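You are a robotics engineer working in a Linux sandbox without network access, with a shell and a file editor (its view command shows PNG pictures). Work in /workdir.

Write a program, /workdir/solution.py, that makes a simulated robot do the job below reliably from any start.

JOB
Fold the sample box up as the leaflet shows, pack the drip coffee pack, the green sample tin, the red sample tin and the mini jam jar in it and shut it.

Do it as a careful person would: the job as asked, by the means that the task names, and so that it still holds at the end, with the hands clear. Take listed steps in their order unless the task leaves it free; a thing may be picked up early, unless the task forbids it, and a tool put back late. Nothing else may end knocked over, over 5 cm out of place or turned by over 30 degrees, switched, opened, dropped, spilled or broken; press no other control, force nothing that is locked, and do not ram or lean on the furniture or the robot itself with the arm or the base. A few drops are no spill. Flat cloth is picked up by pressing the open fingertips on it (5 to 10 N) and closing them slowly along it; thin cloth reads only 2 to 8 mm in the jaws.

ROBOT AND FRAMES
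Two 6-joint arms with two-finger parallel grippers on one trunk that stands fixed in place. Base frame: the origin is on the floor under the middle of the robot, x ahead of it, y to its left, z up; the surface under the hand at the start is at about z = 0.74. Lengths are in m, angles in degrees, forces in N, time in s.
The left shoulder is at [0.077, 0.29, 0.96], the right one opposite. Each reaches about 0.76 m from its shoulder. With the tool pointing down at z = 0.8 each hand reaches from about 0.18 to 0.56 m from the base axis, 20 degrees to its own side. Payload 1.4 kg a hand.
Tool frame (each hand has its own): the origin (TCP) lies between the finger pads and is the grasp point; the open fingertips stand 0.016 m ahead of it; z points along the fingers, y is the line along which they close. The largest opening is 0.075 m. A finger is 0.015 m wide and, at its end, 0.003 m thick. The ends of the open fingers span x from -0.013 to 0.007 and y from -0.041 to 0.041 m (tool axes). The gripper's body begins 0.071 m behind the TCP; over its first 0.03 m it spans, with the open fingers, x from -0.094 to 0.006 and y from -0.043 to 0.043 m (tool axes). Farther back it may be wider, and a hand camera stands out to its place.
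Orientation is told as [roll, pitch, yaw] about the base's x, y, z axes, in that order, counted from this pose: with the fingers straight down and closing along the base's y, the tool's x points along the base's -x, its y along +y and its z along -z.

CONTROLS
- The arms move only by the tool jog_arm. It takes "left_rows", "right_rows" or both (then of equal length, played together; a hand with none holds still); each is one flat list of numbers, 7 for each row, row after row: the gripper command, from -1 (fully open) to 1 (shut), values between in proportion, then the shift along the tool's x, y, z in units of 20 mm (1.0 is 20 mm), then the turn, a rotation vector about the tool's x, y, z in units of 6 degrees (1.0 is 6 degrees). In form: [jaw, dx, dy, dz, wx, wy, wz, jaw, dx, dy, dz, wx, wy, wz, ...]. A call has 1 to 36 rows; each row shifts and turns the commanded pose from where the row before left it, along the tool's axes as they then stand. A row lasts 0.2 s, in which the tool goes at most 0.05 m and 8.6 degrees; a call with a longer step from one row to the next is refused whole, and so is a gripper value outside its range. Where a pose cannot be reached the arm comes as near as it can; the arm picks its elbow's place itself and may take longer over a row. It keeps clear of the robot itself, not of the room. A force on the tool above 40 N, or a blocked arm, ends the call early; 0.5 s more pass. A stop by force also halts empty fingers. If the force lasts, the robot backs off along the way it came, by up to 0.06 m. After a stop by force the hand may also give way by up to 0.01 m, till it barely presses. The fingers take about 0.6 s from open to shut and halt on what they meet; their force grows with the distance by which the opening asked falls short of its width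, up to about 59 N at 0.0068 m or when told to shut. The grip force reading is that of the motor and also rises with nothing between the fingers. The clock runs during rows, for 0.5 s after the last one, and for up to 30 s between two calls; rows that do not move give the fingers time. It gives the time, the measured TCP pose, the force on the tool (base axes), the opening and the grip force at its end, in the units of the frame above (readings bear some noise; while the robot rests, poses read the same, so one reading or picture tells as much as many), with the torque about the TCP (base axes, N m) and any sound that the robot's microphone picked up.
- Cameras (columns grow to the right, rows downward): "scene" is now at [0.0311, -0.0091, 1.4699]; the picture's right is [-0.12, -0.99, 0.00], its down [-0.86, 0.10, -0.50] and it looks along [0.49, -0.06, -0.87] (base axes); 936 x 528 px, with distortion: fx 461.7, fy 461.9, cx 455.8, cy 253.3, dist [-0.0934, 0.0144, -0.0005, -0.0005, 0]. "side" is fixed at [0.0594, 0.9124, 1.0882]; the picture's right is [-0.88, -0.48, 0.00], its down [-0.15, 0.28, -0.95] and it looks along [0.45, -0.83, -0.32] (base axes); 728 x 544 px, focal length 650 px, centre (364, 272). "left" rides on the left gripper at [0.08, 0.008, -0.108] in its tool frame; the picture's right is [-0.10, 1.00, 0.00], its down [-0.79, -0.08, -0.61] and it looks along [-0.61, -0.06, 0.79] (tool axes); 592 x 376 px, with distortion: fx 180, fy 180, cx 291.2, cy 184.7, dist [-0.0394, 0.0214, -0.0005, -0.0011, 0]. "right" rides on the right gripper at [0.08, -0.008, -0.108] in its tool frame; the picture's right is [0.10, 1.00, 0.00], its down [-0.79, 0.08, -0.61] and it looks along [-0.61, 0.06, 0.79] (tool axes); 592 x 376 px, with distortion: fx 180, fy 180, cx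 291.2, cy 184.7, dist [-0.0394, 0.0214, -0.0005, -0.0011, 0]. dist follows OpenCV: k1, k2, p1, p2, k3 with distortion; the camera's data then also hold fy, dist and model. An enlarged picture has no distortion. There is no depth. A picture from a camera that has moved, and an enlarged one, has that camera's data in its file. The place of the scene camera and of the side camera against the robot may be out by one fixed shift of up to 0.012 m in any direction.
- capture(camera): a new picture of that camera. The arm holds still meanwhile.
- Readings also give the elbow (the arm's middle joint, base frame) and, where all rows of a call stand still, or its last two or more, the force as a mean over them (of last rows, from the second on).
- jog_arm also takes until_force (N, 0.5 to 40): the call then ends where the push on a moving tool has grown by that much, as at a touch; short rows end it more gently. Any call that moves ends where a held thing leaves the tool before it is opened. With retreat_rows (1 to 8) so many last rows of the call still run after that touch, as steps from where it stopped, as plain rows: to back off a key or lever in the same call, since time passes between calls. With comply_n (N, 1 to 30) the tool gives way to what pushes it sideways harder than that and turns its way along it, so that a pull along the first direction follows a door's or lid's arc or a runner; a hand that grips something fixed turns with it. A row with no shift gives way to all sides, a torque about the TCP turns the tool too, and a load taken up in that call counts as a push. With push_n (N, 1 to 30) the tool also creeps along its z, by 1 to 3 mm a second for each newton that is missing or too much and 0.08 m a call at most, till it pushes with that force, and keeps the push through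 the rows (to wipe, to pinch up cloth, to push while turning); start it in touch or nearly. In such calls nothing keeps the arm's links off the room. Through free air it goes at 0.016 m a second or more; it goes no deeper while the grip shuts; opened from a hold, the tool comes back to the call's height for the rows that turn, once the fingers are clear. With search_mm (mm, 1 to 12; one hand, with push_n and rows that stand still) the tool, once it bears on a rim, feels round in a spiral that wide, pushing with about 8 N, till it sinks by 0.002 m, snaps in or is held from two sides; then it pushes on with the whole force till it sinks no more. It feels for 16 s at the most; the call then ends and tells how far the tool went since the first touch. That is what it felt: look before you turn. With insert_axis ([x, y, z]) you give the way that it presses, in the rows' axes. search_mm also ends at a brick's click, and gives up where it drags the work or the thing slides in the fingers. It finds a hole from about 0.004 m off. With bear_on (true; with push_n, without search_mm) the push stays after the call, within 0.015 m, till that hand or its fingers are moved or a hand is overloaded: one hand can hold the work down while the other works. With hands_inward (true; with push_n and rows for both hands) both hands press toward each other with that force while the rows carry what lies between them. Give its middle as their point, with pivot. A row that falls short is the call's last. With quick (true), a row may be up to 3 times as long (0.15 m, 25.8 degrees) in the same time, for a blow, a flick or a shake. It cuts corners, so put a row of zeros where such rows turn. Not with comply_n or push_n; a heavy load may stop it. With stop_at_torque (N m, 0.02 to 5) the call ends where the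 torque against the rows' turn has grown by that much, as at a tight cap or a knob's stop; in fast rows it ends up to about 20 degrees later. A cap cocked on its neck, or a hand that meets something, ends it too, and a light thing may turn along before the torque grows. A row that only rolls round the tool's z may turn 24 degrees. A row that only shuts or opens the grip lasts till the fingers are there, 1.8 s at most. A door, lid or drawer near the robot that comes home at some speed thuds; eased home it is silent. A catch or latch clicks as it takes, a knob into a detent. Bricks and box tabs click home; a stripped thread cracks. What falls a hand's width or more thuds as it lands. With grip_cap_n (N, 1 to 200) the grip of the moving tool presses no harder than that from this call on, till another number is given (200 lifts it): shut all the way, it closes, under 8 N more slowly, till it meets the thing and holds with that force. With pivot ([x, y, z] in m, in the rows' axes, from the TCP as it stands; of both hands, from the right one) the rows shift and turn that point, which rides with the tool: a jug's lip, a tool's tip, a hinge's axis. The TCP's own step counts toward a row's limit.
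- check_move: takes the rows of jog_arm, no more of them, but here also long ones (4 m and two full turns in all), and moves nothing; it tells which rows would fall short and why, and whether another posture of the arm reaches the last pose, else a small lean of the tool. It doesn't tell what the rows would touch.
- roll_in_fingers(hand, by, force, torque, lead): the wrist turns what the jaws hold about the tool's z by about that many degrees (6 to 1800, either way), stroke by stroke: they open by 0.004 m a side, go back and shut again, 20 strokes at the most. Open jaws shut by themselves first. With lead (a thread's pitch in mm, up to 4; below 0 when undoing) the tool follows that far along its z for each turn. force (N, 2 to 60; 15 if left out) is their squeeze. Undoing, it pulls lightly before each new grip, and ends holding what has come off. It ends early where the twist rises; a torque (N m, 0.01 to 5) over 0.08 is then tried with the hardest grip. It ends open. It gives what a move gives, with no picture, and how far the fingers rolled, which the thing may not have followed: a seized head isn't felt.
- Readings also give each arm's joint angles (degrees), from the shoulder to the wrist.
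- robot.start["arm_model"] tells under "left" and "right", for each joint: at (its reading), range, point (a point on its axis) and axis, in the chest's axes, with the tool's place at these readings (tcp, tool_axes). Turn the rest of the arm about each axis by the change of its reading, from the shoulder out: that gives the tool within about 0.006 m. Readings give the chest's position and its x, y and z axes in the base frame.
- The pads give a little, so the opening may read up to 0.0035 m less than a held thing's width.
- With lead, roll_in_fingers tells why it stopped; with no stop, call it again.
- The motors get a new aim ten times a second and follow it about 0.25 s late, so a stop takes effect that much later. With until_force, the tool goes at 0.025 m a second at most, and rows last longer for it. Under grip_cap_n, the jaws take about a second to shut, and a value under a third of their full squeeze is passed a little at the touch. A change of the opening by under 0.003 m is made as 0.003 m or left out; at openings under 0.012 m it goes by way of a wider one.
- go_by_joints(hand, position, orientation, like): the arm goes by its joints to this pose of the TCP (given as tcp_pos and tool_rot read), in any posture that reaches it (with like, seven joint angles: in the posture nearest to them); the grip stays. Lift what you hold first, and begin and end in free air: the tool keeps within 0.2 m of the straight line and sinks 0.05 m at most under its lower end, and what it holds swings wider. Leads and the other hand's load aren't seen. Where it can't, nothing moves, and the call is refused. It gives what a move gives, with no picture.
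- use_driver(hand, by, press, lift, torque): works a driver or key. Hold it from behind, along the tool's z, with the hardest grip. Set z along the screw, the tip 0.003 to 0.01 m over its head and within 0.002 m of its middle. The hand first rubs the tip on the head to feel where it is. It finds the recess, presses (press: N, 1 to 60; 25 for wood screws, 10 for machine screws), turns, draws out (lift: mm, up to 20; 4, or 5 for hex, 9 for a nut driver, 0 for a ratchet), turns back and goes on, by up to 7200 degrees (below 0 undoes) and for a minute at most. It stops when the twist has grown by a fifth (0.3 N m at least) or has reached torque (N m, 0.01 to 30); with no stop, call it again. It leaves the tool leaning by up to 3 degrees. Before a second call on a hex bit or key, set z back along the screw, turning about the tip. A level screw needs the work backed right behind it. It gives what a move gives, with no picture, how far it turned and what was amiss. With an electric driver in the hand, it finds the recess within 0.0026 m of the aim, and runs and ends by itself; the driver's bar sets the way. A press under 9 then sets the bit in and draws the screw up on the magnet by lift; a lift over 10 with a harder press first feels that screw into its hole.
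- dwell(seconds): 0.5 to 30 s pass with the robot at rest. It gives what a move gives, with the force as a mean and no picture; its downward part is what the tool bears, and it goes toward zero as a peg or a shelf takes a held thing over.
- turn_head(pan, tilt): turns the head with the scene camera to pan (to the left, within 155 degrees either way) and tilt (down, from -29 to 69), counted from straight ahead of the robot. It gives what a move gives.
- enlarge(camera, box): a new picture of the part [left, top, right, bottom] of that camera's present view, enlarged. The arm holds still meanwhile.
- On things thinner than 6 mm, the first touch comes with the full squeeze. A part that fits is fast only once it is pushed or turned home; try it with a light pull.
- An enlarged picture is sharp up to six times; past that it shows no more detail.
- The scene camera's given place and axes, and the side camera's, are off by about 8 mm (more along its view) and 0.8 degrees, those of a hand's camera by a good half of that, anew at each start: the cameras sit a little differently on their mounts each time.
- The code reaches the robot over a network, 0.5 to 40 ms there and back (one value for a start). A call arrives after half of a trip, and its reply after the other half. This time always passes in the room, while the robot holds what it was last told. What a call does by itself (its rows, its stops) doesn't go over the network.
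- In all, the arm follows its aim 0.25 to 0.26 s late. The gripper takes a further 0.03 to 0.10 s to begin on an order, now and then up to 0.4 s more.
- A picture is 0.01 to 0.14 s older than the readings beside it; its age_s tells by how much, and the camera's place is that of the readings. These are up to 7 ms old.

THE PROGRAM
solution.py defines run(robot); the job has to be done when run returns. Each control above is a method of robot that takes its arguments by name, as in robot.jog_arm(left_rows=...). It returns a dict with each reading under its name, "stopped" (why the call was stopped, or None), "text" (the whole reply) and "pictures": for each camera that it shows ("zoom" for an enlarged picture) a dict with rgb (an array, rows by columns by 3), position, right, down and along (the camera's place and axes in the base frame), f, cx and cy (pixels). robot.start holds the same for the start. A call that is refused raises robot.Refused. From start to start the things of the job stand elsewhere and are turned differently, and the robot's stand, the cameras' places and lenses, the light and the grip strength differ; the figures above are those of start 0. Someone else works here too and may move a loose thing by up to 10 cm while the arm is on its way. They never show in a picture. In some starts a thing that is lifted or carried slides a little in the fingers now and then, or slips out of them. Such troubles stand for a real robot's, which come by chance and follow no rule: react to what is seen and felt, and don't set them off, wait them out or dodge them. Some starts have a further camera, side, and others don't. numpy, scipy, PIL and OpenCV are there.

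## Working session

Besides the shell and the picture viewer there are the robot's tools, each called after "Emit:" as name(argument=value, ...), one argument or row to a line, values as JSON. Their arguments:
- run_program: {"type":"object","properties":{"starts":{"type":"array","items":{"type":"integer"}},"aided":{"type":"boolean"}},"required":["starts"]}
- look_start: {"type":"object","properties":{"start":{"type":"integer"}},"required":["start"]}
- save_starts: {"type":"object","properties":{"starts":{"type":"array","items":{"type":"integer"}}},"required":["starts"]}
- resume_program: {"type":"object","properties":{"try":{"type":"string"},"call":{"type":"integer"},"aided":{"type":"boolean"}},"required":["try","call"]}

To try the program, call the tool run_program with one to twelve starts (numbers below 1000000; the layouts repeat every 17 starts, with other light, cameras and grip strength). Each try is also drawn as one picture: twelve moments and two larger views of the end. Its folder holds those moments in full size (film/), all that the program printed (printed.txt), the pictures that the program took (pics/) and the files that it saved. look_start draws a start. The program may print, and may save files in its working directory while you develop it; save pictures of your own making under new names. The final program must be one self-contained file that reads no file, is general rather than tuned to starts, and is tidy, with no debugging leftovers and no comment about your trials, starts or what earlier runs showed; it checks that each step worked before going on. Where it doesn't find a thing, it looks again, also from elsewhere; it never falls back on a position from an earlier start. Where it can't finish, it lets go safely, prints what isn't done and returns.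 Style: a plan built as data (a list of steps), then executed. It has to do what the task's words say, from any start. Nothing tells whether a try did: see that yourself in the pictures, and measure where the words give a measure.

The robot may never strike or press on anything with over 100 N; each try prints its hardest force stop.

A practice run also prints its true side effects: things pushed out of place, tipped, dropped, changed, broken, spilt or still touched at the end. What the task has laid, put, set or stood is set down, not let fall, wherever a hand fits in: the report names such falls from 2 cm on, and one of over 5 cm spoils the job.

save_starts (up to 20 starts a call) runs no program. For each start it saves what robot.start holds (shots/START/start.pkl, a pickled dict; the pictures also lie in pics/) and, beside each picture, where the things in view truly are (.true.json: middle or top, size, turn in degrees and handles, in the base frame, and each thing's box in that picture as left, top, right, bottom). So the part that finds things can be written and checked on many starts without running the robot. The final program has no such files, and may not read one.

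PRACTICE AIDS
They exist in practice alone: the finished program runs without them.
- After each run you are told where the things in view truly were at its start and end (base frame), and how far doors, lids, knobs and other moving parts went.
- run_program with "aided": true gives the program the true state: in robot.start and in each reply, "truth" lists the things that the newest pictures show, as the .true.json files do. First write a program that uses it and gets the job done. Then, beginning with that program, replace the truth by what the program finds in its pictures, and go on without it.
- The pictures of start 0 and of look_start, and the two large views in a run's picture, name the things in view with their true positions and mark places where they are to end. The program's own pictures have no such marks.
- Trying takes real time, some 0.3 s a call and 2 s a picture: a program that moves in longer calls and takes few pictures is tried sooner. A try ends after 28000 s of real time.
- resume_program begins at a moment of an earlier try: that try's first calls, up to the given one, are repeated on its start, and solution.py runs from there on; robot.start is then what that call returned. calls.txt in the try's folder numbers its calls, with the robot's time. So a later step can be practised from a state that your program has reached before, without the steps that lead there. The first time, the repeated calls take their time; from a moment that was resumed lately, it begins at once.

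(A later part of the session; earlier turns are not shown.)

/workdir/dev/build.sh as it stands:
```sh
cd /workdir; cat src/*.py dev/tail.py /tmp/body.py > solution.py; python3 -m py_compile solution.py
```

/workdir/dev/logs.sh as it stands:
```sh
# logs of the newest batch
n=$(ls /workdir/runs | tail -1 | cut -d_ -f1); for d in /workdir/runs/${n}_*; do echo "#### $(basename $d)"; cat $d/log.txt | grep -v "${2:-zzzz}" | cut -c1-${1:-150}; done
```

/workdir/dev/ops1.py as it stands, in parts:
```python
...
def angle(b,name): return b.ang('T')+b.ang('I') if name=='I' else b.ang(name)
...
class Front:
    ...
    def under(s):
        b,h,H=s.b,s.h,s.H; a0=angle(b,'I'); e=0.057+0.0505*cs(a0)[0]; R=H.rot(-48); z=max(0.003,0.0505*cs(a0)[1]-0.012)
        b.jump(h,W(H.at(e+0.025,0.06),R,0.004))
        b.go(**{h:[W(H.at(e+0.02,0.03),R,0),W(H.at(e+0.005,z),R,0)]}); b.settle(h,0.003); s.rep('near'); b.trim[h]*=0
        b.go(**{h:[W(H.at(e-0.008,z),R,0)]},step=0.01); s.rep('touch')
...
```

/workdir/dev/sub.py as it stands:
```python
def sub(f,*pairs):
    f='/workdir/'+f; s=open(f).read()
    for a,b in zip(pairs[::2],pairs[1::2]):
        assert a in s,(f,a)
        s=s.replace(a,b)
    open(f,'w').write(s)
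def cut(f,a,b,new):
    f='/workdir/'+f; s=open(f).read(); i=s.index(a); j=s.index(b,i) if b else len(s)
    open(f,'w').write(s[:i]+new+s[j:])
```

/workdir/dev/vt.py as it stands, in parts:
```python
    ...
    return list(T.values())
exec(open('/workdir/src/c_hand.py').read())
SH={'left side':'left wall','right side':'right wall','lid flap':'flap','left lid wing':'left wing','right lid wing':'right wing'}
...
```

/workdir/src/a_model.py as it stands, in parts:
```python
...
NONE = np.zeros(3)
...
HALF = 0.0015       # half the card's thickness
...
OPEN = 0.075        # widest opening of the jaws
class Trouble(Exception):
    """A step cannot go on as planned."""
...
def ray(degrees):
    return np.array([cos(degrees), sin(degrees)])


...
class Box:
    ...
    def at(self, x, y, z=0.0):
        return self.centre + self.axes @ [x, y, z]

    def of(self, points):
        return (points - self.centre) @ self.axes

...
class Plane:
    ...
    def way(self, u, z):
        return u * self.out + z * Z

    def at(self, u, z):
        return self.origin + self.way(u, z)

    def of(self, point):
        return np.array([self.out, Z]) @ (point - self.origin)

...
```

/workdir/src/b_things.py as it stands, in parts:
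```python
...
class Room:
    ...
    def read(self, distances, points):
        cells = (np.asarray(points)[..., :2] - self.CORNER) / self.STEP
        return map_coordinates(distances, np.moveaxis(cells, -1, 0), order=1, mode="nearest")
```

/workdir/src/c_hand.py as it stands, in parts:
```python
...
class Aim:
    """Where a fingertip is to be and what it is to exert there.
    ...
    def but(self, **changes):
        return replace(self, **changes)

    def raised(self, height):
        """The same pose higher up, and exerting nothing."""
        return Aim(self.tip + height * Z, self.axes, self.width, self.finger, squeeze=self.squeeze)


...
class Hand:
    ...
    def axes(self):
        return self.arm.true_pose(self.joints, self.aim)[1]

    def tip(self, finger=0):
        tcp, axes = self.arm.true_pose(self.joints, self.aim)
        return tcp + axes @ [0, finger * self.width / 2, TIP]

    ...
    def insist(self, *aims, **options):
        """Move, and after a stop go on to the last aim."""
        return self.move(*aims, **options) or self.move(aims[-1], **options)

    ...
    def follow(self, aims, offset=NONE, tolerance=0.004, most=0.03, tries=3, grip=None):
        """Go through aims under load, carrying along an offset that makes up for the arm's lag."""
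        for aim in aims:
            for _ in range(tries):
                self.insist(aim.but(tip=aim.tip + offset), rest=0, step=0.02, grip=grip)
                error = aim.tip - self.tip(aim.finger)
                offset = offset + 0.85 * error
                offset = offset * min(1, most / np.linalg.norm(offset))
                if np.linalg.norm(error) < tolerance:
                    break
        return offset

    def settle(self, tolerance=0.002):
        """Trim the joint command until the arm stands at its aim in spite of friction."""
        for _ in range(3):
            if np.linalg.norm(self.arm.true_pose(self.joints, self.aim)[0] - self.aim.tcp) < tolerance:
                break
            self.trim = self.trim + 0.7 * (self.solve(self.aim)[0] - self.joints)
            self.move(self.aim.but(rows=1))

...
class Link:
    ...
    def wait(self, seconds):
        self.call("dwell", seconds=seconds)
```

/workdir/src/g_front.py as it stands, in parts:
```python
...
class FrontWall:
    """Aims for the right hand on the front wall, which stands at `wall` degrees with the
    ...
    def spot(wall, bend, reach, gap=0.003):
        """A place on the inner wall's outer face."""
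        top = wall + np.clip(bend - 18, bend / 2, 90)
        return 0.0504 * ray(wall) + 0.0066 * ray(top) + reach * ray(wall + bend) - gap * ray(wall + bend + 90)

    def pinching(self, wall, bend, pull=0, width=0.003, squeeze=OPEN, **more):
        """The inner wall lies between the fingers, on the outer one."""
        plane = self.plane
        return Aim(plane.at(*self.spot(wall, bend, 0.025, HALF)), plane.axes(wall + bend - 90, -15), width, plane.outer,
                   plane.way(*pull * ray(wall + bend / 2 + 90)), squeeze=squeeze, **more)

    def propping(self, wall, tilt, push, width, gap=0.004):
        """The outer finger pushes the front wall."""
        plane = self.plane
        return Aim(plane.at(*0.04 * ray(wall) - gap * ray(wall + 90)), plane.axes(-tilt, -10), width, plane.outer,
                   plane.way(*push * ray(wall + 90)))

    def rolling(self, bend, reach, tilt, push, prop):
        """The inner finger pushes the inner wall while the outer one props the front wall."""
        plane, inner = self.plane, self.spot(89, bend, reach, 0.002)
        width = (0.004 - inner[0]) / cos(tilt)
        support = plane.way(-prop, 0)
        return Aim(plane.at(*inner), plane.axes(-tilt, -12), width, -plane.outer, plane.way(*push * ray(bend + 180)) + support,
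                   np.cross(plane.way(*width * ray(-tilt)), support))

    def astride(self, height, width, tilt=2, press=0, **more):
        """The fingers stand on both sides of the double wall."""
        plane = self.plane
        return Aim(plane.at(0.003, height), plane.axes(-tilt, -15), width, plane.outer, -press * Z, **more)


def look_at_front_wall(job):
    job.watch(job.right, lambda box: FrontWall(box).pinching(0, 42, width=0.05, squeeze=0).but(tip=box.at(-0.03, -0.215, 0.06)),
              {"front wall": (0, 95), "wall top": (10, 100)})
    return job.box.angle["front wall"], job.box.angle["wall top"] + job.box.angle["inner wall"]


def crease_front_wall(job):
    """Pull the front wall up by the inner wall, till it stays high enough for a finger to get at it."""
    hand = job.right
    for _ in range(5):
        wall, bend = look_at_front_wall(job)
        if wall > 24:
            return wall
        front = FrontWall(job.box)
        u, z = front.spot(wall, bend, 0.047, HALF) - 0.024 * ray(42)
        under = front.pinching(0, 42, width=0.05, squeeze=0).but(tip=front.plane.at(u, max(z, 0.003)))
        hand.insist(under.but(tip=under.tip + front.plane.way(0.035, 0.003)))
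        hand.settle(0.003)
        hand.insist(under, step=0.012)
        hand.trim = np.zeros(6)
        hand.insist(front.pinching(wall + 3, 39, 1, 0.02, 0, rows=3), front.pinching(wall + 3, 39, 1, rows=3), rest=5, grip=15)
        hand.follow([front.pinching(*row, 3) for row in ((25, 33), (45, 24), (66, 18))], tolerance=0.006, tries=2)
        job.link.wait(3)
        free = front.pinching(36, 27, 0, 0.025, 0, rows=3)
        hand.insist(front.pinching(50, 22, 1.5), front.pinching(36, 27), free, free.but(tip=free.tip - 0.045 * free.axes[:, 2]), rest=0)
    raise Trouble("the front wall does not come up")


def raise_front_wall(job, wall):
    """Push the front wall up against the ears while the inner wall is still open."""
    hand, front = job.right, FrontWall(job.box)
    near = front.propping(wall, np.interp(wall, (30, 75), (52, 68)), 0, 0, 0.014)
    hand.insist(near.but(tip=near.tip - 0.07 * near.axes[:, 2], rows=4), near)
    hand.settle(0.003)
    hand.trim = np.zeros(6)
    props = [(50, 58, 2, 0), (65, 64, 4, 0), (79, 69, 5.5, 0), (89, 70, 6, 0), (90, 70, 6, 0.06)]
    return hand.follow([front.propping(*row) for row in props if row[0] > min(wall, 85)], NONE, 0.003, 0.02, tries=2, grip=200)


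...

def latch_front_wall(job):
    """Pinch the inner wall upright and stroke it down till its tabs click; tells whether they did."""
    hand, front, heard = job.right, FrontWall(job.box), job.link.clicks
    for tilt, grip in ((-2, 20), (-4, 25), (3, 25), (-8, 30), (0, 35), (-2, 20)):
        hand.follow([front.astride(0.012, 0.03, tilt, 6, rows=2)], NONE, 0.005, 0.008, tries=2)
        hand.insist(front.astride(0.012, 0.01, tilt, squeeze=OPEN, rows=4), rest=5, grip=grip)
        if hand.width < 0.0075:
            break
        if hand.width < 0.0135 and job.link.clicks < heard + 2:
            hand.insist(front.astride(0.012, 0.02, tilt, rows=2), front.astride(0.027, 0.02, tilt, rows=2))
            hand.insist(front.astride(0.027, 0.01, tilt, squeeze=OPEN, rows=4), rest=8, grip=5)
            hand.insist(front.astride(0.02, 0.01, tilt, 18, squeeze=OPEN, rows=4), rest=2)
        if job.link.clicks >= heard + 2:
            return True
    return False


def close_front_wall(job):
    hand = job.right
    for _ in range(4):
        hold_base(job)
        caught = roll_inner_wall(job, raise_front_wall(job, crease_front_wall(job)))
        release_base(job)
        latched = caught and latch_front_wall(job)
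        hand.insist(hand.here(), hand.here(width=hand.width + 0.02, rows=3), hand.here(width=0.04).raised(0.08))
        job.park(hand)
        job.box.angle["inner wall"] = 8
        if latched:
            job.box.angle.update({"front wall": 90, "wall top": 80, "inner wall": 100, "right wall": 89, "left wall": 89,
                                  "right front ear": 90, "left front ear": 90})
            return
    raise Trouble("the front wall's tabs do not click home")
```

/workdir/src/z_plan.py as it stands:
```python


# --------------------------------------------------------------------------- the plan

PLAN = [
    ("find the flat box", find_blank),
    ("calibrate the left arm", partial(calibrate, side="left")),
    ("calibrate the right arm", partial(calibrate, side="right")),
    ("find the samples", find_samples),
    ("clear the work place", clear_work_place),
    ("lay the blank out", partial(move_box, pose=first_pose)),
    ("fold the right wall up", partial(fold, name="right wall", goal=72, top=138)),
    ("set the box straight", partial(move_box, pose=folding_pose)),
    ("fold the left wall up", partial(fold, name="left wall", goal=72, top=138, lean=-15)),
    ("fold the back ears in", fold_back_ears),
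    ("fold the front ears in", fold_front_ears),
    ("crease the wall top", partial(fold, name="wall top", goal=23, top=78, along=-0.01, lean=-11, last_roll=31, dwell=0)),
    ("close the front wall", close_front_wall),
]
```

Emit:
resume_program(
  try="097_start3",
  call=353,
  aided=true,
)

```text
start 3: the program ran to its end; ended at 535 s after 72 calls; force stops 0; side effects: none; picture: runs/100_start3/film.png
truly, at the start (base frame, m): sample box middle [0.406, 0.128, 0.741], turned 39.0 degrees; drip coffee pack middle [0.535, -0.156, 0.754], turned 20.0 degrees; sample box inside top [0.405, 0.13, 0.743], turned 39.0 degrees; sample tin middle [0.346, -0.12, 0.754], turned -13.0 degrees; sample tin middle [0.267, -0.307, 0.754], turned 89.0 degrees; mini jam jar middle [0.428, -0.258, 0.757], turned -130.0 degrees; sample box left side middle [0.319, 0.059, 0.741], turned to 0.0 degrees (shut 90.0, open 0.0); sample box left back ear middle [0.254, 0.14, 0.741], turned to 0.0 degrees (shut 90.0, open 0.0); sample box left front ear middle [0.385, -0.023, 0.741], turned to -0.0 degrees (shut 90.0, open 0.0); sample box back wall middle [0.341, 0.21, 0.741], turned to -0.0 degrees (shut 90.0, open 0.0); sample box left lid wing middle [0.198, 0.226, 0.741], turned to 0.0 degrees (shut 90.0, open 0.0); sample box front wall middle [0.471, 0.047, 0.741], turned to -0.0 degrees (shut 90.0, open 0.0); sample box wall top middle [0.489, 0.025, 0.741], turned to -0.0 degrees (shut 90.0, open 0.0); sample box inner wall middle [0.507, 0.003, 0.741], turned to 0.0 degrees (shut 90.0, open 0.0); sample box lid middle [0.279, 0.287, 0.741], turned to 0.0 degrees (shut 90.0, open 0.0); sample box right side middle [0.493, 0.198, 0.741], turned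 to 0.0 degrees (shut 90.0, open 0.0)
truly, at the end (base frame, m): sample box middle [0.408, 0.177, 0.742], turned -1.0 degrees; drip coffee pack middle [0.53, -0.261, 0.754], turned -1.0 degrees; sample box inside top [0.408, 0.178, 0.743], turned -1.0 degrees; sample tin middle [0.345, -0.242, 0.755], turned -13.0 degrees; sample tin middle [0.267, -0.307, 0.754], turned 89.0 degrees; mini jam jar middle [0.428, -0.258, 0.757], turned -130.0 degrees; sample box left lid wing middle [0.312, 0.385, 0.742], turned to 0.0 degrees (shut 90.0, open 0.0); sample box lid flap middle [0.415, 0.474, 0.742], turned to 0.0 degrees (shut 90.0, open 0.0); sample box lid middle [0.413, 0.38, 0.741], turned to 0.0 degrees (shut 90.0, open 0.0); sample box left back ear middle [0.346, 0.252, 0.772], turned to 93.1 degrees (shut 90.0, open 0.0); sample box inner wall middle [0.406, 0.075, 0.811], turned to 22.2 degrees (shut 90.0, open 0.0); sample box wall top middle [0.406, 0.067, 0.785], turned to 35.8 degrees (shut 90.0, open 0.0); sample box left front ear middle [0.343, 0.096, 0.772], turned to 78.5 degrees (shut 90.0, open 0.0); sample box back wall middle [0.411, 0.281, 0.741], turned to -0.0 degrees (shut 90.0, open 0.0); sample box front wall middle [0.406, 0.082, 0.761], turned to 52.2 degrees (shut 90.0, open 0.0); sample box left side middle [0.317, 0.179, 0.766], turned to 78.2 degrees (shut 90.0, open 0.0)
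truly, parts that move: sample box left side turns from 90 (shut) to 0 (open) degrees: 0 at the start, 0 to 85.3 on the way, 78.2 at the end; sample box left back ear turns from 90 (shut) to 0 (open) degrees: 0 at the start, 0 to 93.4 on the way, 93.1 at the end; sample box left front ear turns from 90 (shut) to 0 (open) degrees: -0 at the start, -0 to 117.3 on the way, 78.5 at the end; sample box back wall turns from 90 (shut) to 0 (open) degrees: -0 at the start, -0 to 0.3 on the way, -0 at the end; sample box left lid wing turns from 90 (shut) to 0 (open) degrees: 0 at the start, 0 to 0 on the way, 0 at the end; sample box front wall turns from 90 (shut) to 0 (open) degrees: -0 at the start, -0 to 93.9 on the way, 52.2 at the end; sample box wall top turns from 90 (shut) to 0 (open) degrees: -0 at the start, -0 to 61.8 on the way, 35.8 at the end; sample box inner wall turns from 90 (shut) to 0 (open) degrees: 0 at the start, -2.3 to 42.7 on the way, 22.2 at the end
```

```bash
cd /workdir; sh dev/logs.sh 125 | sed -n '5,62p'
```

```text
472   fit [-0.8  1.8] -0 err [-3.8  4.7] -0.4 F=1/0 T=23/30 (0.9s)
474      crease [-163   47] [-197   10] w50 g0 [ 4 -5] 0 L=75 R=74 LFe=75 RFe=74 F=0 T=30 I=-1
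475      crease [-130   43] [-163    6] w50 g0 [ 4 -5] 0 L=75 R=74 LFe=75 RFe=74 F=0 T=30 I=-1
478      crease [-150   28] [-151   27] w2 g24 [ 4 -5] 0 L=75 R=74 LFe=75 RFe=74 F=7 T=37 I=-1
480      crease [-142   43] [-144   42] w2 g24 [ 4 -5] 0 L=75 R=74 LFe=75 RFe=74 F=18 T=39 I=0
481      crease [-126   66] [-128   65] w2 g24 [ 4 -4] 0 L=75 R=74 LFe=75 RFe=74 F=43 T=28 I=-2
482      crease [-106   77] [-109   77] w2 g24 [ 4 -4] 0 L=73 R=72 LFe=78 RFe=78 F=60 T=27 I=-2
488      crease [-133  106] [-155   94] w26 g0 [ 4 -4] 0 L=73 R=72 LFe=75 RFe=74 F=31 T=32 I=-0
490   fit [-0.4 -0.8] 0 err [-4.2  2.9] -0.4 F=33/31 T=29/32 (0.9s)
493      raise_ [-118   18] [-129    5] w17 g0 [ 4 -2] 0 L=73 R=72 LFe=75 RFe=74 F=30 T=34 I=0
494      raise_ [-119   10] [-119   10] w0 g0 [ 4 -2] 0 L=73 R=72 LFe=75 RFe=74 F=30 T=34 I=0
495      raise_ [-108   27] [-108   27] w0 g0 [ 4 -2] 0 L=73 R=72 LFe=75 RFe=74 F=43 T=34 I=0
496      raise_ [-98  36] [-98  36] w0 g1 [ 4 -2] 0 L=72 R=70 LFe=79 RFe=78 F=62 T=34 I=0
496      raise_ [-90  39] [-90  39] w0 g0 [ 4 -2] 0 L=72 R=69 LFe=84 RFe=83 F=74 T=34 I=0
497      raise_ [-83  41] [-83  41] w0 g1 [ 4 -2] 0 L=72 R=69 LFe=87 RFe=88 F=83 T=34 I=0
498      raise_ [-82  41] [-82  41] w0 g0 [ 4 -2] 0 L=72 R=69 LFe=89 RFe=90 F=85 T=34 I=0
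499      raise_ [-62  97] [-81  40] w60 g1 [ 4 -2] 0 L=72 R=69 LFe=89 RFe=90 F=84 T=34 I=1
500      roll_i [-49  89] [-81  38] w60 g1 [ 4 -1] 0 L=72 R=70 LFe=95 RFe=97 F=86 T=44 I=3
501      roll_i [-39  77] [-80  32] w60 g0 [ 4 -1] 0 L=75 R=72 LFe=105 RFe=108 F=89 T=55 I=7
502      roll_i [-32  70] [-79  32] w60 g2 [ 4 -1] 0 L=79 R=76 LFe=113 RFe=117 F=93 T=59 I=9
502      roll_i [-33  68] [-80  30] w60 g2 [ 4 -1] 0 L=79 R=77 LFe=114 RFe=118 F=94 T=60 I=10
504      roll_i [-34  64] [-80  34] w54 g2 [ 4 -1] 0 L=81 R=80 LFe=116 RFe=119 F=94 T=62 I=13
504      roll_i [-34  62] [-80  33] w54 g2 [ 4 -1] 0 L=81 R=80 LFe=117 RFe=120 F=94 T=62 I=15
505      roll_i [-33  60] [-78  38] w50 g2 [ 4 -1] 0 L=82 R=81 LFe=117 RFe=120 F=94 T=57 I=24
506      roll_i [-33  59] [-77  37] w50 g3 [ 4 -1] 0 L=82 R=82 LFe=117 RFe=120 F=94 T=57 I=26
507      roll_i [-35  56] [-76  43] w43 g3 [ 4 -1] 0 L=83 R=83 LFe=117 RFe=120 F=93 T=53 I=36
508      roll_i [-34  56] [-75  43] w43 g2 [ 4 -1] 0 L=84 R=84 LFe=117 RFe=120 F=92 T=54 I=36
509      roll_i [-37  56] [-75  51] w38 g11 [ 4 -1] 0 L=84 R=84 LFe=116 RFe=119 F=92 T=50 I=43
510      roll_i [-37  56] [-74  51] w38 g10 [ 4 -1] 0 L=84 R=84 LFe=116 RFe=119 F=92 T=50 I=43
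512      releas [48 76] [37 81] w12 g0 [ 4 -1] 0 L=85 R=85 LFe=116 RFe=119 F=92 T=51 I=43
516      close_ [-38 130] [-77 125] w40 g0 [ 3 17] 0 L=78 R=75 LFe=78 RFe=76 F=52 T=36 I=22
520   fit FAILED [0.408 0.177 y-1 t0 L=78 R=75 LFe=78 RFe=76 LBe=93 RBe=95 F=52 T=36 I=22]
522   fit FAILED [0.408 0.177 y-1 t0 L=78 R=75 LFe=78 RFe=76 LBe=93 RBe=95 F=52 T=36 I=22]
524   fit [ 3.1 19.9] -2 err [-0.1  2.8] -0.2 F=33/52 T=29/36 I=8/22 (0.5s)
527   fit FAILED [0.408 0.177 y-1 t0 L=78 R=75 LFe=78 RFe=76 LBe=93 RBe=95 F=52 T=36 I=22]
530   fit [ 0.3 -0.3] 0 err [0.2 2.5] -0.2 F=33/52 T=29/36 I=8/22 (0.5s)
532   fit FAILED [0.408 0.177 y-1 t0 L=78 R=75 LFe=78 RFe=76 LBe=93 RBe=95 F=52 T=36 I=22]
535   fit [ 0.  -0.2] 0 err [0.3 2.3] -0.2 F=33/52 T=29/36 I=8/22 (0.5s)
535 FAILED Trouble('the box is lost from sight') [('close_front_wall', 1595), ('hold_base', 1418), ('hold_down', 1409), ('wat
```

```bash
cd /workdir; cat > /tmp/e.py <<'EOF'
exec(open('/workdir/dev/sub.py').read())
cut('src/g_front.py','    def rolling(','    def astride(','''    def rolling(self, wall, bend, reach, tilt, push, prop):
        """The inner finger pushes the inner wall while the outer one props the front wall."""
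        plane, inner, normal = self.plane, self.spot(wall, bend, reach, 0.002), ray(wall + 90)
        width = (inner @ normal + 0.002) / -(ray(-tilt) @ normal)
        support = plane.way(*prop * normal)
        return Aim(plane.at(*inner), plane.axes(-tilt, -12), width, -plane.outer,
                   plane.way(*push * ray(wall + bend + 90)) + support, np.cross(plane.way(*width * ray(-tilt)), support))

''')
cut('src/g_front.py','    props = [','def latch_front_wall','''    props = [(50, 58, 2, 0), (65, 64, 4, 0), (77, 70, 5, 0), (78, 73, 5, 0.055)]
    return hand.follow([front.propping(*row) for row in props if row[0] > min(wall, 70)], NONE, 0.003, 0.02, tries=2, grip=200)


def roll_inner_wall(job, offset):
    """Roll the inner wall over the ears; tells whether it went down behind them.

    The front wall has to lean out meanwhile, or it would wedge the side walls apart."""
    hand, front = job.right, FrontWall(job.box)
    for wall in (77, 70, 80):
        rolls = [(wall, 135, 0.042, 58, 2, 2), (wall, 152, 0.042, 48, 3, 1.5), (wall, 167, 0.042, 38, 4, 1.5), (wall, 180, 0.042, 30, 5, 2),
                 (wall + 3, 192, 0.04, 22, 8, 2), (85, 205, 0.036, 12, 11, 2)]
        offset = hand.follow([front.rolling(wall, total - wall, *row) for wall, total, *row in rolls], offset, 0.004, 0.02, tries=2)
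        if front.plane.of(hand.tip(-front.plane.outer))[1] < 0.044:
            hand.follow([front.astride(0.022, 0.036, 4, 10)], NONE, 0.005, 0.008, tries=2)
            u, z = front.plane.of(hand.tip(front.plane.outer))
            return u < 0.013 and z < 0.035
        offset = NONE
        hand.insist(front.rolling(72, 95, 0.042, 36, 2, 0))
    return False


''')
sub('src/g_front.py',"""        job.box.angle["inner wall"] = 8
""","""        job.box.angle.update({"front wall": 50, "wall top": 36, "inner wall": 15})
""","rows=4), near)","rows=6), near)")
EOF
python3 /tmp/e.py; python3 dev/dry.py 3 2>&1 | tail; sh dev/build.sh
```

```text
3 [0.41  0.147] 39 [ 0.34 -0.26] [ 0.53 -0.28] [ 0.267 -0.307] [ 0.428 -0.258]
3 [0.408 0.145] -1 [ 0.34 -0.26] [ 0.53 -0.28] [ 0.267 -0.307] [ 0.428 -0.258]
  t=440
```

Emit:
resume_program(
  try="097_start3",
  call=353,
  aided=true,
)

```text
start 3: the program ran to its end; ended at 773 s after 300 calls; force stops 0; side effects: none; picture: runs/101_start3/film.png
truly, at the start (base frame, m): sample box middle [0.406, 0.128, 0.741], turned 39.0 degrees; drip coffee pack middle [0.535, -0.156, 0.754], turned 20.0 degrees; sample box inside top [0.405, 0.13, 0.743], turned 39.0 degrees; sample tin middle [0.346, -0.12, 0.754], turned -13.0 degrees; sample tin middle [0.267, -0.307, 0.754], turned 89.0 degrees; mini jam jar middle [0.428, -0.258, 0.757], turned -130.0 degrees; sample box left side middle [0.319, 0.059, 0.741], turned to 0.0 degrees (shut 90.0, open 0.0); sample box left back ear middle [0.254, 0.14, 0.741], turned to 0.0 degrees (shut 90.0, open 0.0); sample box left front ear middle [0.385, -0.023, 0.741], turned to -0.0 degrees (shut 90.0, open 0.0); sample box back wall middle [0.341, 0.21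, 0.741], turned to -0.0 degrees (shut 90.0, open 0.0); sample box left lid wing middle [0.198, 0.226, 0.741], turned to 0.0 degrees (shut 90.0, open 0.0); sample box front wall middle [0.471, 0.047, 0.741], turned to -0.0 degrees (shut 90.0, open 0.0); sample box wall top middle [0.489, 0.025, 0.741], turned to -0.0 degrees (shut 90.0, open 0.0); sample box inner wall middle [0.507, 0.003, 0.741], turned to 0.0 degrees (shut 90.0, open 0.0); sample box lid middle [0.279, 0.287, 0.741], turned to 0.0 degrees (shut 90.0, open 0.0); sample box right side middle [0.493, 0.198, 0.741], turned to 0.0 degrees (shut 90.0, open 0.0)
truly, at the end (base frame, m): sample box middle [0.412, 0.18, 0.742], turned -2.0 degrees; drip coffee pack middle [0.53, -0.261, 0.754], turned -1.0 degrees; sample box inside top [0.412, 0.181, 0.743], turned -2.0 degrees; sample tin middle [0.345, -0.242, 0.755], turned -13.0 degrees; sample tin middle [0.267, -0.307, 0.754], turned 89.0 degrees; mini jam jar middle [0.428, -0.258, 0.757], turned -130.0 degrees; sample box left lid wing middle [0.317, 0.389, 0.742], turned to 0.1 degrees (shut 90.0, open 0.0); sample box lid flap middle [0.421, 0.477, 0.742], turned to 0.0 degrees (shut 90.0, open 0.0); sample box lid middle [0.418, 0.383, 0.741], turned to 0.0 degrees (shut 90.0, open 0.0); sample box left back ear middle [0.35, 0.256, 0.772], turned to 92.8 degrees (shut 90.0, open 0.0); sample box back wall middle [0.415, 0.284, 0.741], turned to -0.0 degrees (shut 90.0, open 0.0); sample box wall top middle [0.409, 0.071, 0.786], turned to 36.0 degrees (shut 90.0, open 0.0); sample box inner wall middle [0.41, 0.086, 0.809], turned to 36.0 degrees (shut 90.0, open 0.0); sample box right lid wing middle [0.519, 0.383, 0.742], turned to 0.1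 degrees (shut 90.0, open 0.0); sample box left front ear middle [0.347, 0.1, 0.772], turned to 79.2 degrees (shut 90.0, open 0.0); sample box left side middle [0.321, 0.182, 0.766], turned to 78.2 degrees (shut 90.0, open 0.0)
truly, parts that move: sample box left side turns from 90 (shut) to 0 (open) degrees: 0 at the start, 0 to 85.1 on the way, 78.2 at the end; sample box left back ear turns from 90 (shut) to 0 (open) degrees: 0 at the start, 0 to 93.4 on the way, 92.8 at the end; sample box left front ear turns from 90 (shut) to 0 (open) degrees: -0 at the start, -0 to 120.5 on the way, 79.2 at the end; sample box back wall turns from 90 (shut) to 0 (open) degrees: -0 at the start, -0 to 0.1 on the way, -0 at the end; sample box left lid wing turns from 90 (shut) to 0 (open) degrees: 0 at the start, 0 to 0.1 on the way, 0.1 at the end; sample box front wall turns from 90 (shut) to 0 (open) degrees: -0 at the start, -0 to 94.8 on the way, 54.2 at the end; sample box wall top turns from 90 (shut) to 0 (open) degrees: -0 at the start, -0 to 63.8 on the way, 36 at the end; sample box inner wall turns from 90 (shut) to 0 (open) degrees: 0 at the start, -2.3 to 67.8 on the way, 36 at the end
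```

```bash
cd /workdir; sh dev/logs.sh 125 | sed -n '13,62p'
```

```text
490   fit [-0.5 -0.6] -0 err [-4.1  3.1] -0.5 F=33/31 T=29/33 (0.8s)
493      raise_ [-118   16] [-125    7] w12 g0 [ 4 -2] 0 L=73 R=72 LFe=75 RFe=74 F=29 T=33 I=0
494      raise_ [-107   29] [-107   29] w0 g43 [ 4 -2] 0 L=73 R=72 LFe=75 RFe=74 F=46 T=33 I=0
495      raise_ [-99  36] [-99  36] w0 g43 [ 4 -2] 0 L=72 R=70 LFe=78 RFe=78 F=61 T=33 I=0
496      raise_ [-90  40] [-90  40] w0 g42 [ 4 -2] 0 L=72 R=69 LFe=84 RFe=83 F=74 T=33 I=0
497      raise_ [-72  90] [-87  38] w55 g0 [ 4 -2] 0 L=72 R=69 LFe=84 RFe=84 F=76 T=38 I=2
498      raise_ [-73  91] [-89  38] w55 g0 [ 4 -2] 0 L=72 R=69 LFe=84 RFe=83 F=75 T=38 I=2
499      roll_i [-60  88] [-90  38] w58 g0 [ 4 -2] 0 L=72 R=69 LFe=84 RFe=84 F=74 T=54 I=5
500      roll_i [-60  87] [-89  37] w58 g0 [ 4 -2] 0 L=72 R=69 LFe=84 RFe=84 F=74 T=54 I=5
500      roll_i [-47  77] [-84  32] w58 g1 [ 4 -2] 0 L=73 R=70 LFe=99 RFe=101 F=83 T=58 I=8
501      roll_i [-40  70] [-81  34] w55 g1 [ 4 -2] 0 L=76 R=74 LFe=111 RFe=114 F=91 T=60 I=8
502      roll_i [-40  69] [-81  32] w55 g1 [ 4 -2] 0 L=77 R=74 LFe=111 RFe=115 F=91 T=60 I=8
503      roll_i [-36  65] [-79  35] w53 g2 [ 4 -2] 0 L=79 R=77 LFe=118 RFe=121 F=94 T=60 I=10
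504      roll_i [-35  65] [-78  34] w53 g1 [ 4 -2] 0 L=79 R=77 LFe=118 RFe=122 F=95 T=61 I=10
505      roll_i [-36  63] [-78  40] w48 g2 [ 4 -2] 0 L=80 R=78 LFe=119 RFe=123 F=95 T=60 I=14
505      roll_i [-35  62] [-77  40] w48 g1 [ 4 -2] 0 L=80 R=79 LFe=119 RFe=123 F=94 T=61 I=14
506      roll_i [-37  61] [-76  48] w41 g2 [ 4 -2] 0 L=81 R=80 LFe=120 RFe=124 F=94 T=60 I=18
507      roll_i [-36  60] [-76  48] w42 g3 [ 4 -2] 0 L=81 R=80 LFe=120 RFe=125 F=94 T=60 I=19
509      roll_i [-45  65] [-87  33] w53 g1 [ 4 -2] 0 L=80 R=78 LFe=109 RFe=114 F=89 T=64 I=14
510      roll_i [-59  89] [-88  41] w56 g0 [ 4 -2] 0 L=79 R=76 LFe=87 RFe=87 F=80 T=43 I=8
511      roll_i [-60  91] [-89  42] w56 g1 [ 4 -2] 0 L=79 R=75 LFe=87 RFe=86 F=79 T=42 I=8
512      roll_i [-56  73] [-92  29] w56 g0 [ 4 -2] 0 L=79 R=76 LFe=90 RFe=94 F=82 T=54 I=11
513      roll_i [-47  67] [-87  31] w53 g1 [ 4 -2] 0 L=81 R=78 LFe=103 RFe=108 F=91 T=56 I=12
514      roll_i [-47  67] [-87  32] w53 g2 [ 4 -2] 0 L=81 R=78 LFe=103 RFe=108 F=91 T=56 I=12
515      roll_i [-44  64] [-85  35] w50 g1 [ 4 -2] 0 L=82 R=80 LFe=105 RFe=111 F=92 T=57 I=17
515      roll_i [-44  62] [-85  33] w50 g1 [ 4 -2] 0 L=82 R=80 LFe=105 RFe=111 F=92 T=57 I=19
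516      roll_i [-43  59] [-83  38] w46 g2 [ 4 -2] 0 L=83 R=82 LFe=106 RFe=112 F=92 T=58 I=26
517      roll_i [-43  57] [-84  36] w46 g2 [ 4 -2] 0 L=84 R=83 LFe=105 RFe=112 F=92 T=57 I=32
518      roll_i [-43  56] [-83  44] w42 g2 [ 4 -2] 0 L=85 R=85 LFe=105 RFe=112 F=92 T=60 I=33
519      roll_i [-42  55] [-82  44] w42 g1 [ 4 -2] 0 L=85 R=86 LFe=105 RFe=112 F=91 T=60 I=34
521      roll_i [-47  62] [-89  31] w53 g0 [ 4 -2] 0 L=84 R=83 LFe=94 RFe=100 F=88 T=60 I=26
522      roll_i [-52  87] [-84  38] w59 g0 [ 4 -2] 0 L=79 R=76 LFe=88 RFe=87 F=82 T=39 I=17
523      roll_i [-55  87] [-86  37] w59 g0 [ 4 -2] 0 L=79 R=76 LFe=87 RFe=87 F=81 T=39 I=17
524      roll_i [-47  77] [-85  32] w59 g0 [ 4 -2] 0 L=79 R=76 LFe=88 RFe=92 F=82 T=48 I=21
525      roll_i [-40  71] [-83  35] w56 g1 [ 4 -2] 0 L=80 R=78 LFe=97 RFe=102 F=88 T=49 I=25
526      roll_i [-38  69] [-81  33] w56 g1 [ 4 -2] 0 L=80 R=78 LFe=98 RFe=103 F=89 T=49 I=26
526      roll_i [-35  63] [-79  33] w53 g1 [ 4 -2] 0 L=81 R=80 LFe=103 RFe=109 F=92 T=48 I=32
527      roll_i [-36  61] [-80  31] w53 g1 [ 4 -2] 0 L=82 R=81 LFe=103 RFe=109 F=92 T=49 I=34
528      roll_i [-36  57] [-80  34] w50 g1 [ 4 -2] 0 L=82 R=82 LFe=102 RFe=109 F=92 T=46 I=46
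529      roll_i [-35  56] [-80  34] w50 g2 [ 4 -2] 0 L=82 R=83 LFe=102 RFe=109 F=92 T=46 I=46
530      roll_i [-38  55] [-78  42] w42 g2 [ 4 -1] 0 L=83 R=84 LFe=102 RFe=109 F=92 T=43 I=54
531      roll_i [-38  53] [-78  41] w42 g2 [ 4 -1] 0 L=83 R=84 LFe=102 RFe=108 F=92 T=44 I=55
533      roll_i [-48  61] [-90  30] w53 g0 [ 4 -1] 0 L=82 R=82 LFe=88 RFe=90 F=80 T=54 I=43
534      releas [46 77] [35 82] w12 g0 [ 4 -1] 0 L=82 R=82 LFe=88 RFe=90 F=80 T=54 I=42
539      close_ [-53 134] [-86 111] w40 g0 [ 3 15] 0 L=78 R=75 LFe=79 RFe=76 F=53 T=36 I=27
543   fit [ 1.6 16.7] -2 err [-1.5  1.7] -0.1 I=19/27 (0.1s)
545   fit [-0.7  0.8] -0 err [-2.2  2.5] -0.2 I=19/27 (0.1s)
547      steer_ [ 0 33] [ 0 32] w40 g0 [ 2 -3] 0 L=78 R=75 LFe=79 RFe=76 F=53 T=36 I=27
551      steer_ [ 1 30] [ 1 30] w2 g18 [ 0 -2] 0 L=78 R=89 LFe=77 RFe=87 F=50 T=36 I=27
552      steer_ [-14  31] [-14  31] w2 g18 [  5 -19] 0 L=78 R=89 LFe=77 RFe=86 F=50 T=36 I=27
```

```bash
cd /workdir; cat > /tmp/e.py <<'EOF'
exec(open('/workdir/dev/sub.py').read())
cut('src/g_front.py','    def pinching(','    def propping(','''    def pinching(self, wall, bend, pull=0, moment=0, width=0.003, squeeze=OPEN, **more):
        """The inner wall lies between the fingers; they pull the front wall up and bend the wall top."""
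        plane, way = self.plane, ray(wall + 90)
        force = pull * ray(wall + bend / 2 + 90) - moment / 0.05 * way
        return Aim(plane.at(*self.spot(wall, bend, 0.025, HALF)), plane.axes(wall + bend - 90, -15), width, plane.outer,
                   plane.way(*force), moment * np.cross(plane.out, Z), squeeze, **more)

''')
cut('src/g_front.py','        hand.insist(under.but(','    raise Trouble("the front wall does not come','''        hand.insist(under.but(tip=under.tip + front.plane.way(0.04, 0.002)))
        hand.settle(0.003)
        hand.insist(under, step=0.012)
        hand.trim = np.zeros(6)
        hand.insist(front.pinching(wall + 3, 39, 1, 0, 0.02, 0, rows=3), front.pinching(wall + 3, 39, 1, rows=3), rest=5, grip=20)
        offset = hand.follow([front.pinching(0, bend, 0, 0.2) for bend in (65, 90, 112)], tolerance=0.006, tries=2)
        job.link.wait(3)
        hand.follow([front.pinching(*row) for row in ((12, 75, 2), (35, 55, 3), (60, 38, 3))], offset, 0.006, tries=2)
        job.link.wait(3)
        free = front.pinching(33, 52, 0, 0, 0.025, 0, rows=3)
        hand.insist(front.pinching(33, 52), free, free.raised(0.04), rest=0)
''')
cut('src/g_front.py','    for wall in (77, 70, 80):','def latch_front_wall','''    rolls = [(77, 60, 0.042, 58, 0.7, 3.5), (77, 76, 0.042, 48, 2, 2.5), (77, 90, 0.042, 38, 3, 2), (77, 103, 0.042, 30, 4, 2)]
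    for _ in range(3):
        rolls += [(78, 114, 0.04, 22, 7, 2), (83, 122, 0.036, 12, 10, 2)]
        offset = hand.follow([front.rolling(*row) for row in rolls], offset, 0.004, 0.02, tries=2)
        if front.plane.of(hand.tip(-front.plane.outer))[1] < 0.044:
            hand.follow([front.astride(0.022, 0.036, 4, 10)], NONE, 0.005, 0.008, tries=2)
            u, z = front.plane.of(hand.tip(front.plane.outer))
            return u < 0.013 and z < 0.035
        rolls = [(66, 110, 0.04, 30, 5, 0)]
    return False


''')
sub('src/c_hand.py',"""                offset = offset + 0.85 * error
                offset = offset * min(1, most / np.linalg.norm(offset))
""","""                offset = np.clip(offset + 0.85 * error, -most, most)
""")
sub('src/g_front.py','0.047, HALF) - 0.024 * ray(42)','0.047, HALF) - 0.024 * ray(max(42, wall + bend))','"wall top": (10, 100)','"wall top": (4, 100)')
sub('src/z_plan.py','goal=23','goal=14')
EOF
python3 /tmp/e.py; python3 dev/dry.py 3 2>&1 | tail; sh dev/build.sh
```

```text
3 [0.41  0.147] 39 [ 0.34 -0.26] [ 0.53 -0.28] [ 0.267 -0.307] [ 0.428 -0.258]
3 [0.408 0.145] -1 [ 0.34 -0.26] [ 0.53 -0.28] [ 0.267 -0.307] [ 0.428 -0.258]
  t=447
```

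Emit:
resume_program(
  try="097_start3",
  call=353,
  aided=true,
)

```text
start 3: the program ran to its end; ended at 729 s after 259 calls; force stops 1, the hardest at 40 N; side effects: none; picture: runs/102_start3/film.png
truly, at the start (base frame, m): sample box middle [0.406, 0.128, 0.741], turned 39.0 degrees; drip coffee pack middle [0.535, -0.156, 0.754], turned 20.0 degrees; sample box inside top [0.405, 0.13, 0.743], turned 39.0 degrees; sample tin middle [0.346, -0.12, 0.754], turned -13.0 degrees; sample tin middle [0.267, -0.307, 0.754], turned 89.0 degrees; mini jam jar middle [0.428, -0.258, 0.757], turned -130.0 degrees; sample box left side middle [0.319, 0.059, 0.741], turned to 0.0 degrees (shut 90.0, open 0.0); sample box left back ear middle [0.254, 0.14, 0.741], turned to 0.0 degrees (shut 90.0, open 0.0); sample box left front ear middle [0.385, -0.023, 0.741], turned to -0.0 degrees (shut 90.0, open 0.0); sample box back wall middle [0.341, 0.21, 0.741], turned to -0.0 degrees (shut 90.0, open 0.0); sample box left lid wing middle [0.198, 0.226, 0.741], turned to 0.0 degrees (shut 90.0, open 0.0); sample box front wall middle [0.471, 0.047, 0.741], turned to -0.0 degrees (shut 90.0, open 0.0); sample box wall top middle [0.489, 0.025, 0.741], turned to -0.0 degrees (shut 90.0, open 0.0); sample box inner wall middle [0.507, 0.003, 0.741], turned to 0.0 degrees (shut 90.0, open 0.0); sample box lid middle [0.279, 0.287, 0.741], turned to 0.0 degrees (shut 90.0, open 0.0); sample box right side middle [0.493, 0.198, 0.741], turned to 0.0 degrees (shut 90.0, open 0.0)
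truly, at the end (base frame, m): sample box middle [0.411, 0.172, 0.742], turned -1.0 degrees; drip coffee pack middle [0.53, -0.261, 0.754], turned -1.0 degrees; sample box inside top [0.411, 0.174, 0.743], turned -1.0 degrees; sample tin middle [0.345, -0.242, 0.755], turned -13.0 degrees; sample tin middle [0.267, -0.307, 0.754], turned 89.0 degrees; mini jam jar middle [0.428, -0.258, 0.757], turned -130.0 degrees; sample box left lid wing middle [0.315, 0.381, 0.742], turned to 0.1 degrees (shut 90.0, open 0.0); sample box lid flap middle [0.418, 0.47, 0.742], turned to 0.1 degrees (shut 90.0, open 0.0); sample box lid middle [0.416, 0.376, 0.742], turned to -0.0 degrees (shut 90.0, open 0.0); sample box left back ear middle [0.348, 0.248, 0.772], turned to 92.7 degrees (shut 90.0, open 0.0); sample box back wall middle [0.413, 0.277, 0.742], turned to 0.0 degrees (shut 90.0, open 0.0); sample box inner wall middle [0.408, 0.074, 0.811], turned to 2.6 degrees (shut 90.0, open 0.0); sample box wall top middle [0.408, 0.064, 0.785], turned to 54.3 degrees (shut 90.0, open 0.0); sample box left front ear middle [0.345, 0.093, 0.772], turned to 78.9 degrees (shut 90.0, open 0.0); sample box right lid wing middle [0.517, 0.376, 0.742], turned to 0.1 degrees (shut 90.0, open 0.0); sample box front wall middle [0.409, 0.078, 0.762], turned to 53.2 degrees (shut 90.0, open 0.0)
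truly, parts that move: sample box left side turns from 90 (shut) to 0 (open) degrees: 0 at the start, 0 to 91 on the way, 78.2 at the end; sample box left back ear turns from 90 (shut) to 0 (open) degrees: 0 at the start, 0 to 93.4 on the way, 92.7 at the end; sample box left front ear turns from 90 (shut) to 0 (open) degrees: -0 at the start, -0 to 127.8 on the way, 78.9 at the end; sample box back wall turns from 90 (shut) to 0 (open) degrees: -0 at the start, -0 to 1.3 on the way, 0 at the end; sample box left lid wing turns from 90 (shut) to 0 (open) degrees: 0 at the start, 0 to 0.1 on the way, 0.1 at the end; sample box front wall turns from 90 (shut) to 0 (open) degrees: -0 at the start, -0 to 93.5 on the way, 53.2 at the end; sample box wall top turns from 90 (shut) to 0 (open) degrees: -0 at the start, -0 to 95.8 on the way, 54.3 at the end; sample box inner wall turns from 90 (shut) to 0 (open) degrees: 0 at the start, -1.7 to 15.4 on the way, 2.6 at the end
```

```bash
cd /workdir; sh dev/logs.sh 125 | sed -n '6,62p'
```

```text
474      crease [-168   47] [-201   10] w50 g0 [ 3 -4] 0 L=75 R=74 LFe=75 RFe=74 F=0 T=30 I=-1
476      crease [-130   43] [-163    6] w50 g0 [ 3 -4] 0 L=75 R=74 LFe=75 RFe=74 F=0 T=30 I=-1
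479      crease [-151   27] [-153   25] w3 g25 [ 3 -4] 0 L=75 R=74 LFe=75 RFe=74 F=6 T=38 I=-0
480      crease [-144   29] [-146   28] w2 g24 [ 3 -4] 0 L=75 R=74 LFe=75 RFe=74 F=-0 T=54 I=8
482      crease [-131   33] [-134   33] w2 g24 [ 3 -4] 0 L=75 R=74 LFe=75 RFe=74 F=-0 T=76 I=12
483    !! row 3 (row 3: the arm would meet the other arm crease_front_wall
483      crease [-121   33] [-124   34] w2 g25 [ 3 -4] 0 L=75 R=74 LFe=75 RFe=74 F=-0 T=92 I=12
483      crease [-121   33] [-124   34] w2 g25 [ 3 -4] 0 L=75 R=74 LFe=75 RFe=74 F=-0 T=92 I=12
488      crease [-130   32] [-132   32] w2 g24 [ 3 -4] 0 L=75 R=74 LFe=75 RFe=74 F=-0 T=83 I=6
489      crease [-130   33] [-132   33] w2 g24 [ 3 -4] 0 L=75 R=74 LFe=75 RFe=74 F=0 T=82 I=6
490      crease [-124   52] [-126   52] w2 g24 [ 3 -4] 0 L=75 R=74 LFe=75 RFe=74 F=21 T=69 I=3
491      crease [-121   57] [-124   57] w2 g25 [ 3 -4] 0 L=75 R=74 LFe=75 RFe=74 F=27 T=63 I=2
492    !! row 2 (row 2: the arm would meet the other arm crease_front_wall
492      crease [-105   72] [-108   72] w2 g25 [ 3 -4] 0 L=75 R=74 LFe=75 RFe=74 F=49 T=50 I=-0
492      crease [-97  80] [-99  80] w2 g25 [ 1 -1] 1 L=74 R=72 LFe=77 RFe=76 F=56 T=42 I=-1
493      crease [-95  81] [-98  82] w2 g24 [ 1 -1] 1 L=73 R=72 LFe=77 RFe=77 F=57 T=41 I=-2
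499      crease [-88 100] [-112   97] w24 g0 [ 1 -1] 0 L=73 R=71 LFe=75 RFe=74 F=30 T=52 I=1
501   fit [-4.6 -2.2] -1 err [-6.  -0.9] 0.3 F=43/30 T=33/52 (2.9s)
507      raise_ [-122   24] [-122   24] w0 g0 [6 2] 0 L=73 R=71 LFe=75 RFe=74 F=20 T=66 I=1
508      raise_ [-126   12] [-126   12] w0 g0 [6 2] 0 L=73 R=71 LFe=75 RFe=74 F=6 T=67 I=1
509      raise_ [-126    7] [-126    7] w0 g0 [6 2] 0 L=73 R=71 LFe=75 RFe=74 F=-0 T=67 I=1
510      raise_ [-125    7] [-125    7] w0 g0 [6 3] 0 L=73 R=71 LFe=75 RFe=74 F=-0 T=67 I=1
511      raise_ [-121   18] [-121   18] w0 g0 [6 5] 0 L=73 R=71 LFe=75 RFe=74 F=14 T=69 I=1
512      raise_ [-99  46] [-99  46] w0 g1 [6 5] 0 L=73 R=71 LFe=75 RFe=74 F=52 T=68 I=1
512      raise_ [-87  52] [-87  52] w0 g0 [6 5] 0 L=72 R=69 LFe=82 RFe=81 F=69 T=58 I=1
513      raise_ [-91  50] [-91  50] w0 g0 [6 5] 0 L=72 R=69 LFe=80 RFe=79 F=65 T=58 I=1
514      raise_ [-92  50] [-92  50] w0 g0 [6 5] 0 L=72 R=69 LFe=79 RFe=78 F=62 T=57 I=1
515      raise_ [-92  50] [-92  50] w0 g0 [6 5] 0 L=72 R=69 LFe=79 RFe=78 F=62 T=57 I=1
516      raise_ [-82  82] [-96  29] w55 g0 [6 5] 0 L=72 R=69 LFe=75 RFe=74 F=54 T=60 I=2
516      raise_ [-78  88] [-93  34] w55 g1 [6 5] 0 L=72 R=69 LFe=75 RFe=74 F=55 T=60 I=2
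518      roll_i [-61  85] [-90  33] w59 g0 [6 5] 0 L=72 R=69 LFe=78 RFe=78 F=61 T=69 I=3
518      roll_i [-46  78] [-83  32] w60 g1 [6 5] 0 L=72 R=70 LFe=90 RFe=92 F=70 T=73 I=5
519      roll_i [-46  78] [-84  32] w60 g1 [6 5] 0 L=72 R=70 LFe=90 RFe=92 F=70 T=73 I=5
520      roll_i [-39  70] [-79  32] w56 g2 [6 5] 0 L=74 R=72 LFe=105 RFe=108 F=79 T=74 I=6
521      roll_i [-39  70] [-80  32] w56 g3 [6 5] 0 L=74 R=72 LFe=105 RFe=108 F=79 T=74 I=6
522      roll_i [-36  64] [-77  33] w52 g2 [6 5] 0 L=77 R=75 LFe=115 RFe=118 F=85 T=74 I=6
522      roll_i [-36  65] [-78  33] w52 g2 [6 5] 0 L=77 R=75 LFe=115 RFe=118 F=85 T=74 I=6
523      roll_i [-32  59] [-73  35] w47 g3 [6 5] 0 L=83 R=82 LFe=127 RFe=131 F=93 T=74 I=6
524      roll_i [-33  59] [-73  36] w47 g4 [6 5] 0 L=83 R=82 LFe=127 RFe=132 F=93 T=75 I=7
525      roll_i [-36  58] [-74  44] w40 g3 [6 5] 0 L=84 R=83 LFe=128 RFe=132 F=93 T=74 I=9
526      roll_i [-35  58] [-73  44] w40 g3 [6 5] 0 L=84 R=83 LFe=128 RFe=132 F=93 T=74 I=9
527      roll_i [-52  60] [-91  32] w48 g3 [6 5] 0 L=84 R=82 LFe=103 RFe=108 F=76 T=86 I=8
528      roll_i [-52  59] [-91  32] w48 g3 [6 5] 0 L=84 R=82 LFe=102 RFe=107 F=75 T=87 I=8
529      roll_i [-40  53] [-82  31] w48 g2 [6 5] 0 L=90 R=90 LFe=119 RFe=126 F=88 T=87 I=8
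530      roll_i [-40  53] [-82  31] w48 g2 [6 5] 0 L=90 R=90 LFe=119 RFe=126 F=88 T=87 I=8
531      roll_i [-39  53] [-78  40] w41 g3 [6 5] 0 L=89 R=92 LFe=90 RFe=125 F=87 T=89 I=8
532      roll_i [-40  53] [-79  40] w41 g2 [6 5] 0 L=89 R=92 LFe=90 RFe=125 F=87 T=89 I=8
533      roll_i [-54  55] [-93  28] w48 g2 [6 5] 0 L=90 R=90 LFe=89 RFe=104 F=76 T=96 I=8
534      roll_i [-52  54] [-95  32] w48 g2 [6 5] 0 L=90 R=90 LFe=89 RFe=104 F=76 T=95 I=9
534      roll_i [-50  54] [-93  34] w47 g1 [6 5] 0 L=90 R=90 LFe=90 RFe=105 F=77 T=95 I=10
536      roll_i [-49  53] [-88  43] w40 g1 [6 5] 0 L=90 R=91 LFe=91 RFe=106 F=77 T=94 I=12
536      roll_i [-49  53] [-88  43] w40 g0 [6 5] 0 L=90 R=91 LFe=91 RFe=106 F=77 T=93 I=13
538      releas [49 74] [38 79] w12 g0 [6 5] 0 L=90 R=91 LFe=92 RFe=107 F=78 T=92 I=14
543      close_ [-50 128] [-89 118] w40 g0 [ 6 20] 0 L=78 R=75 LFe=78 RFe=77 F=51 T=54 I=3
547   fit [ 5.1 20.6] -2 err [-0.9  0.7] 0.2 T=37/54 I=16/3 (0.1s)
549   fit [-0.3  1. ] -0 err [-1.3  1.7] 0.0 T=37/54 I=16/3 (0.1s)
550      steer_ [ 0 33] [ 0 32] w40 g0 [ 1 -2] 0 L=78 R=75 LFe=78 RFe=77 F=51 T=54 I=3
```

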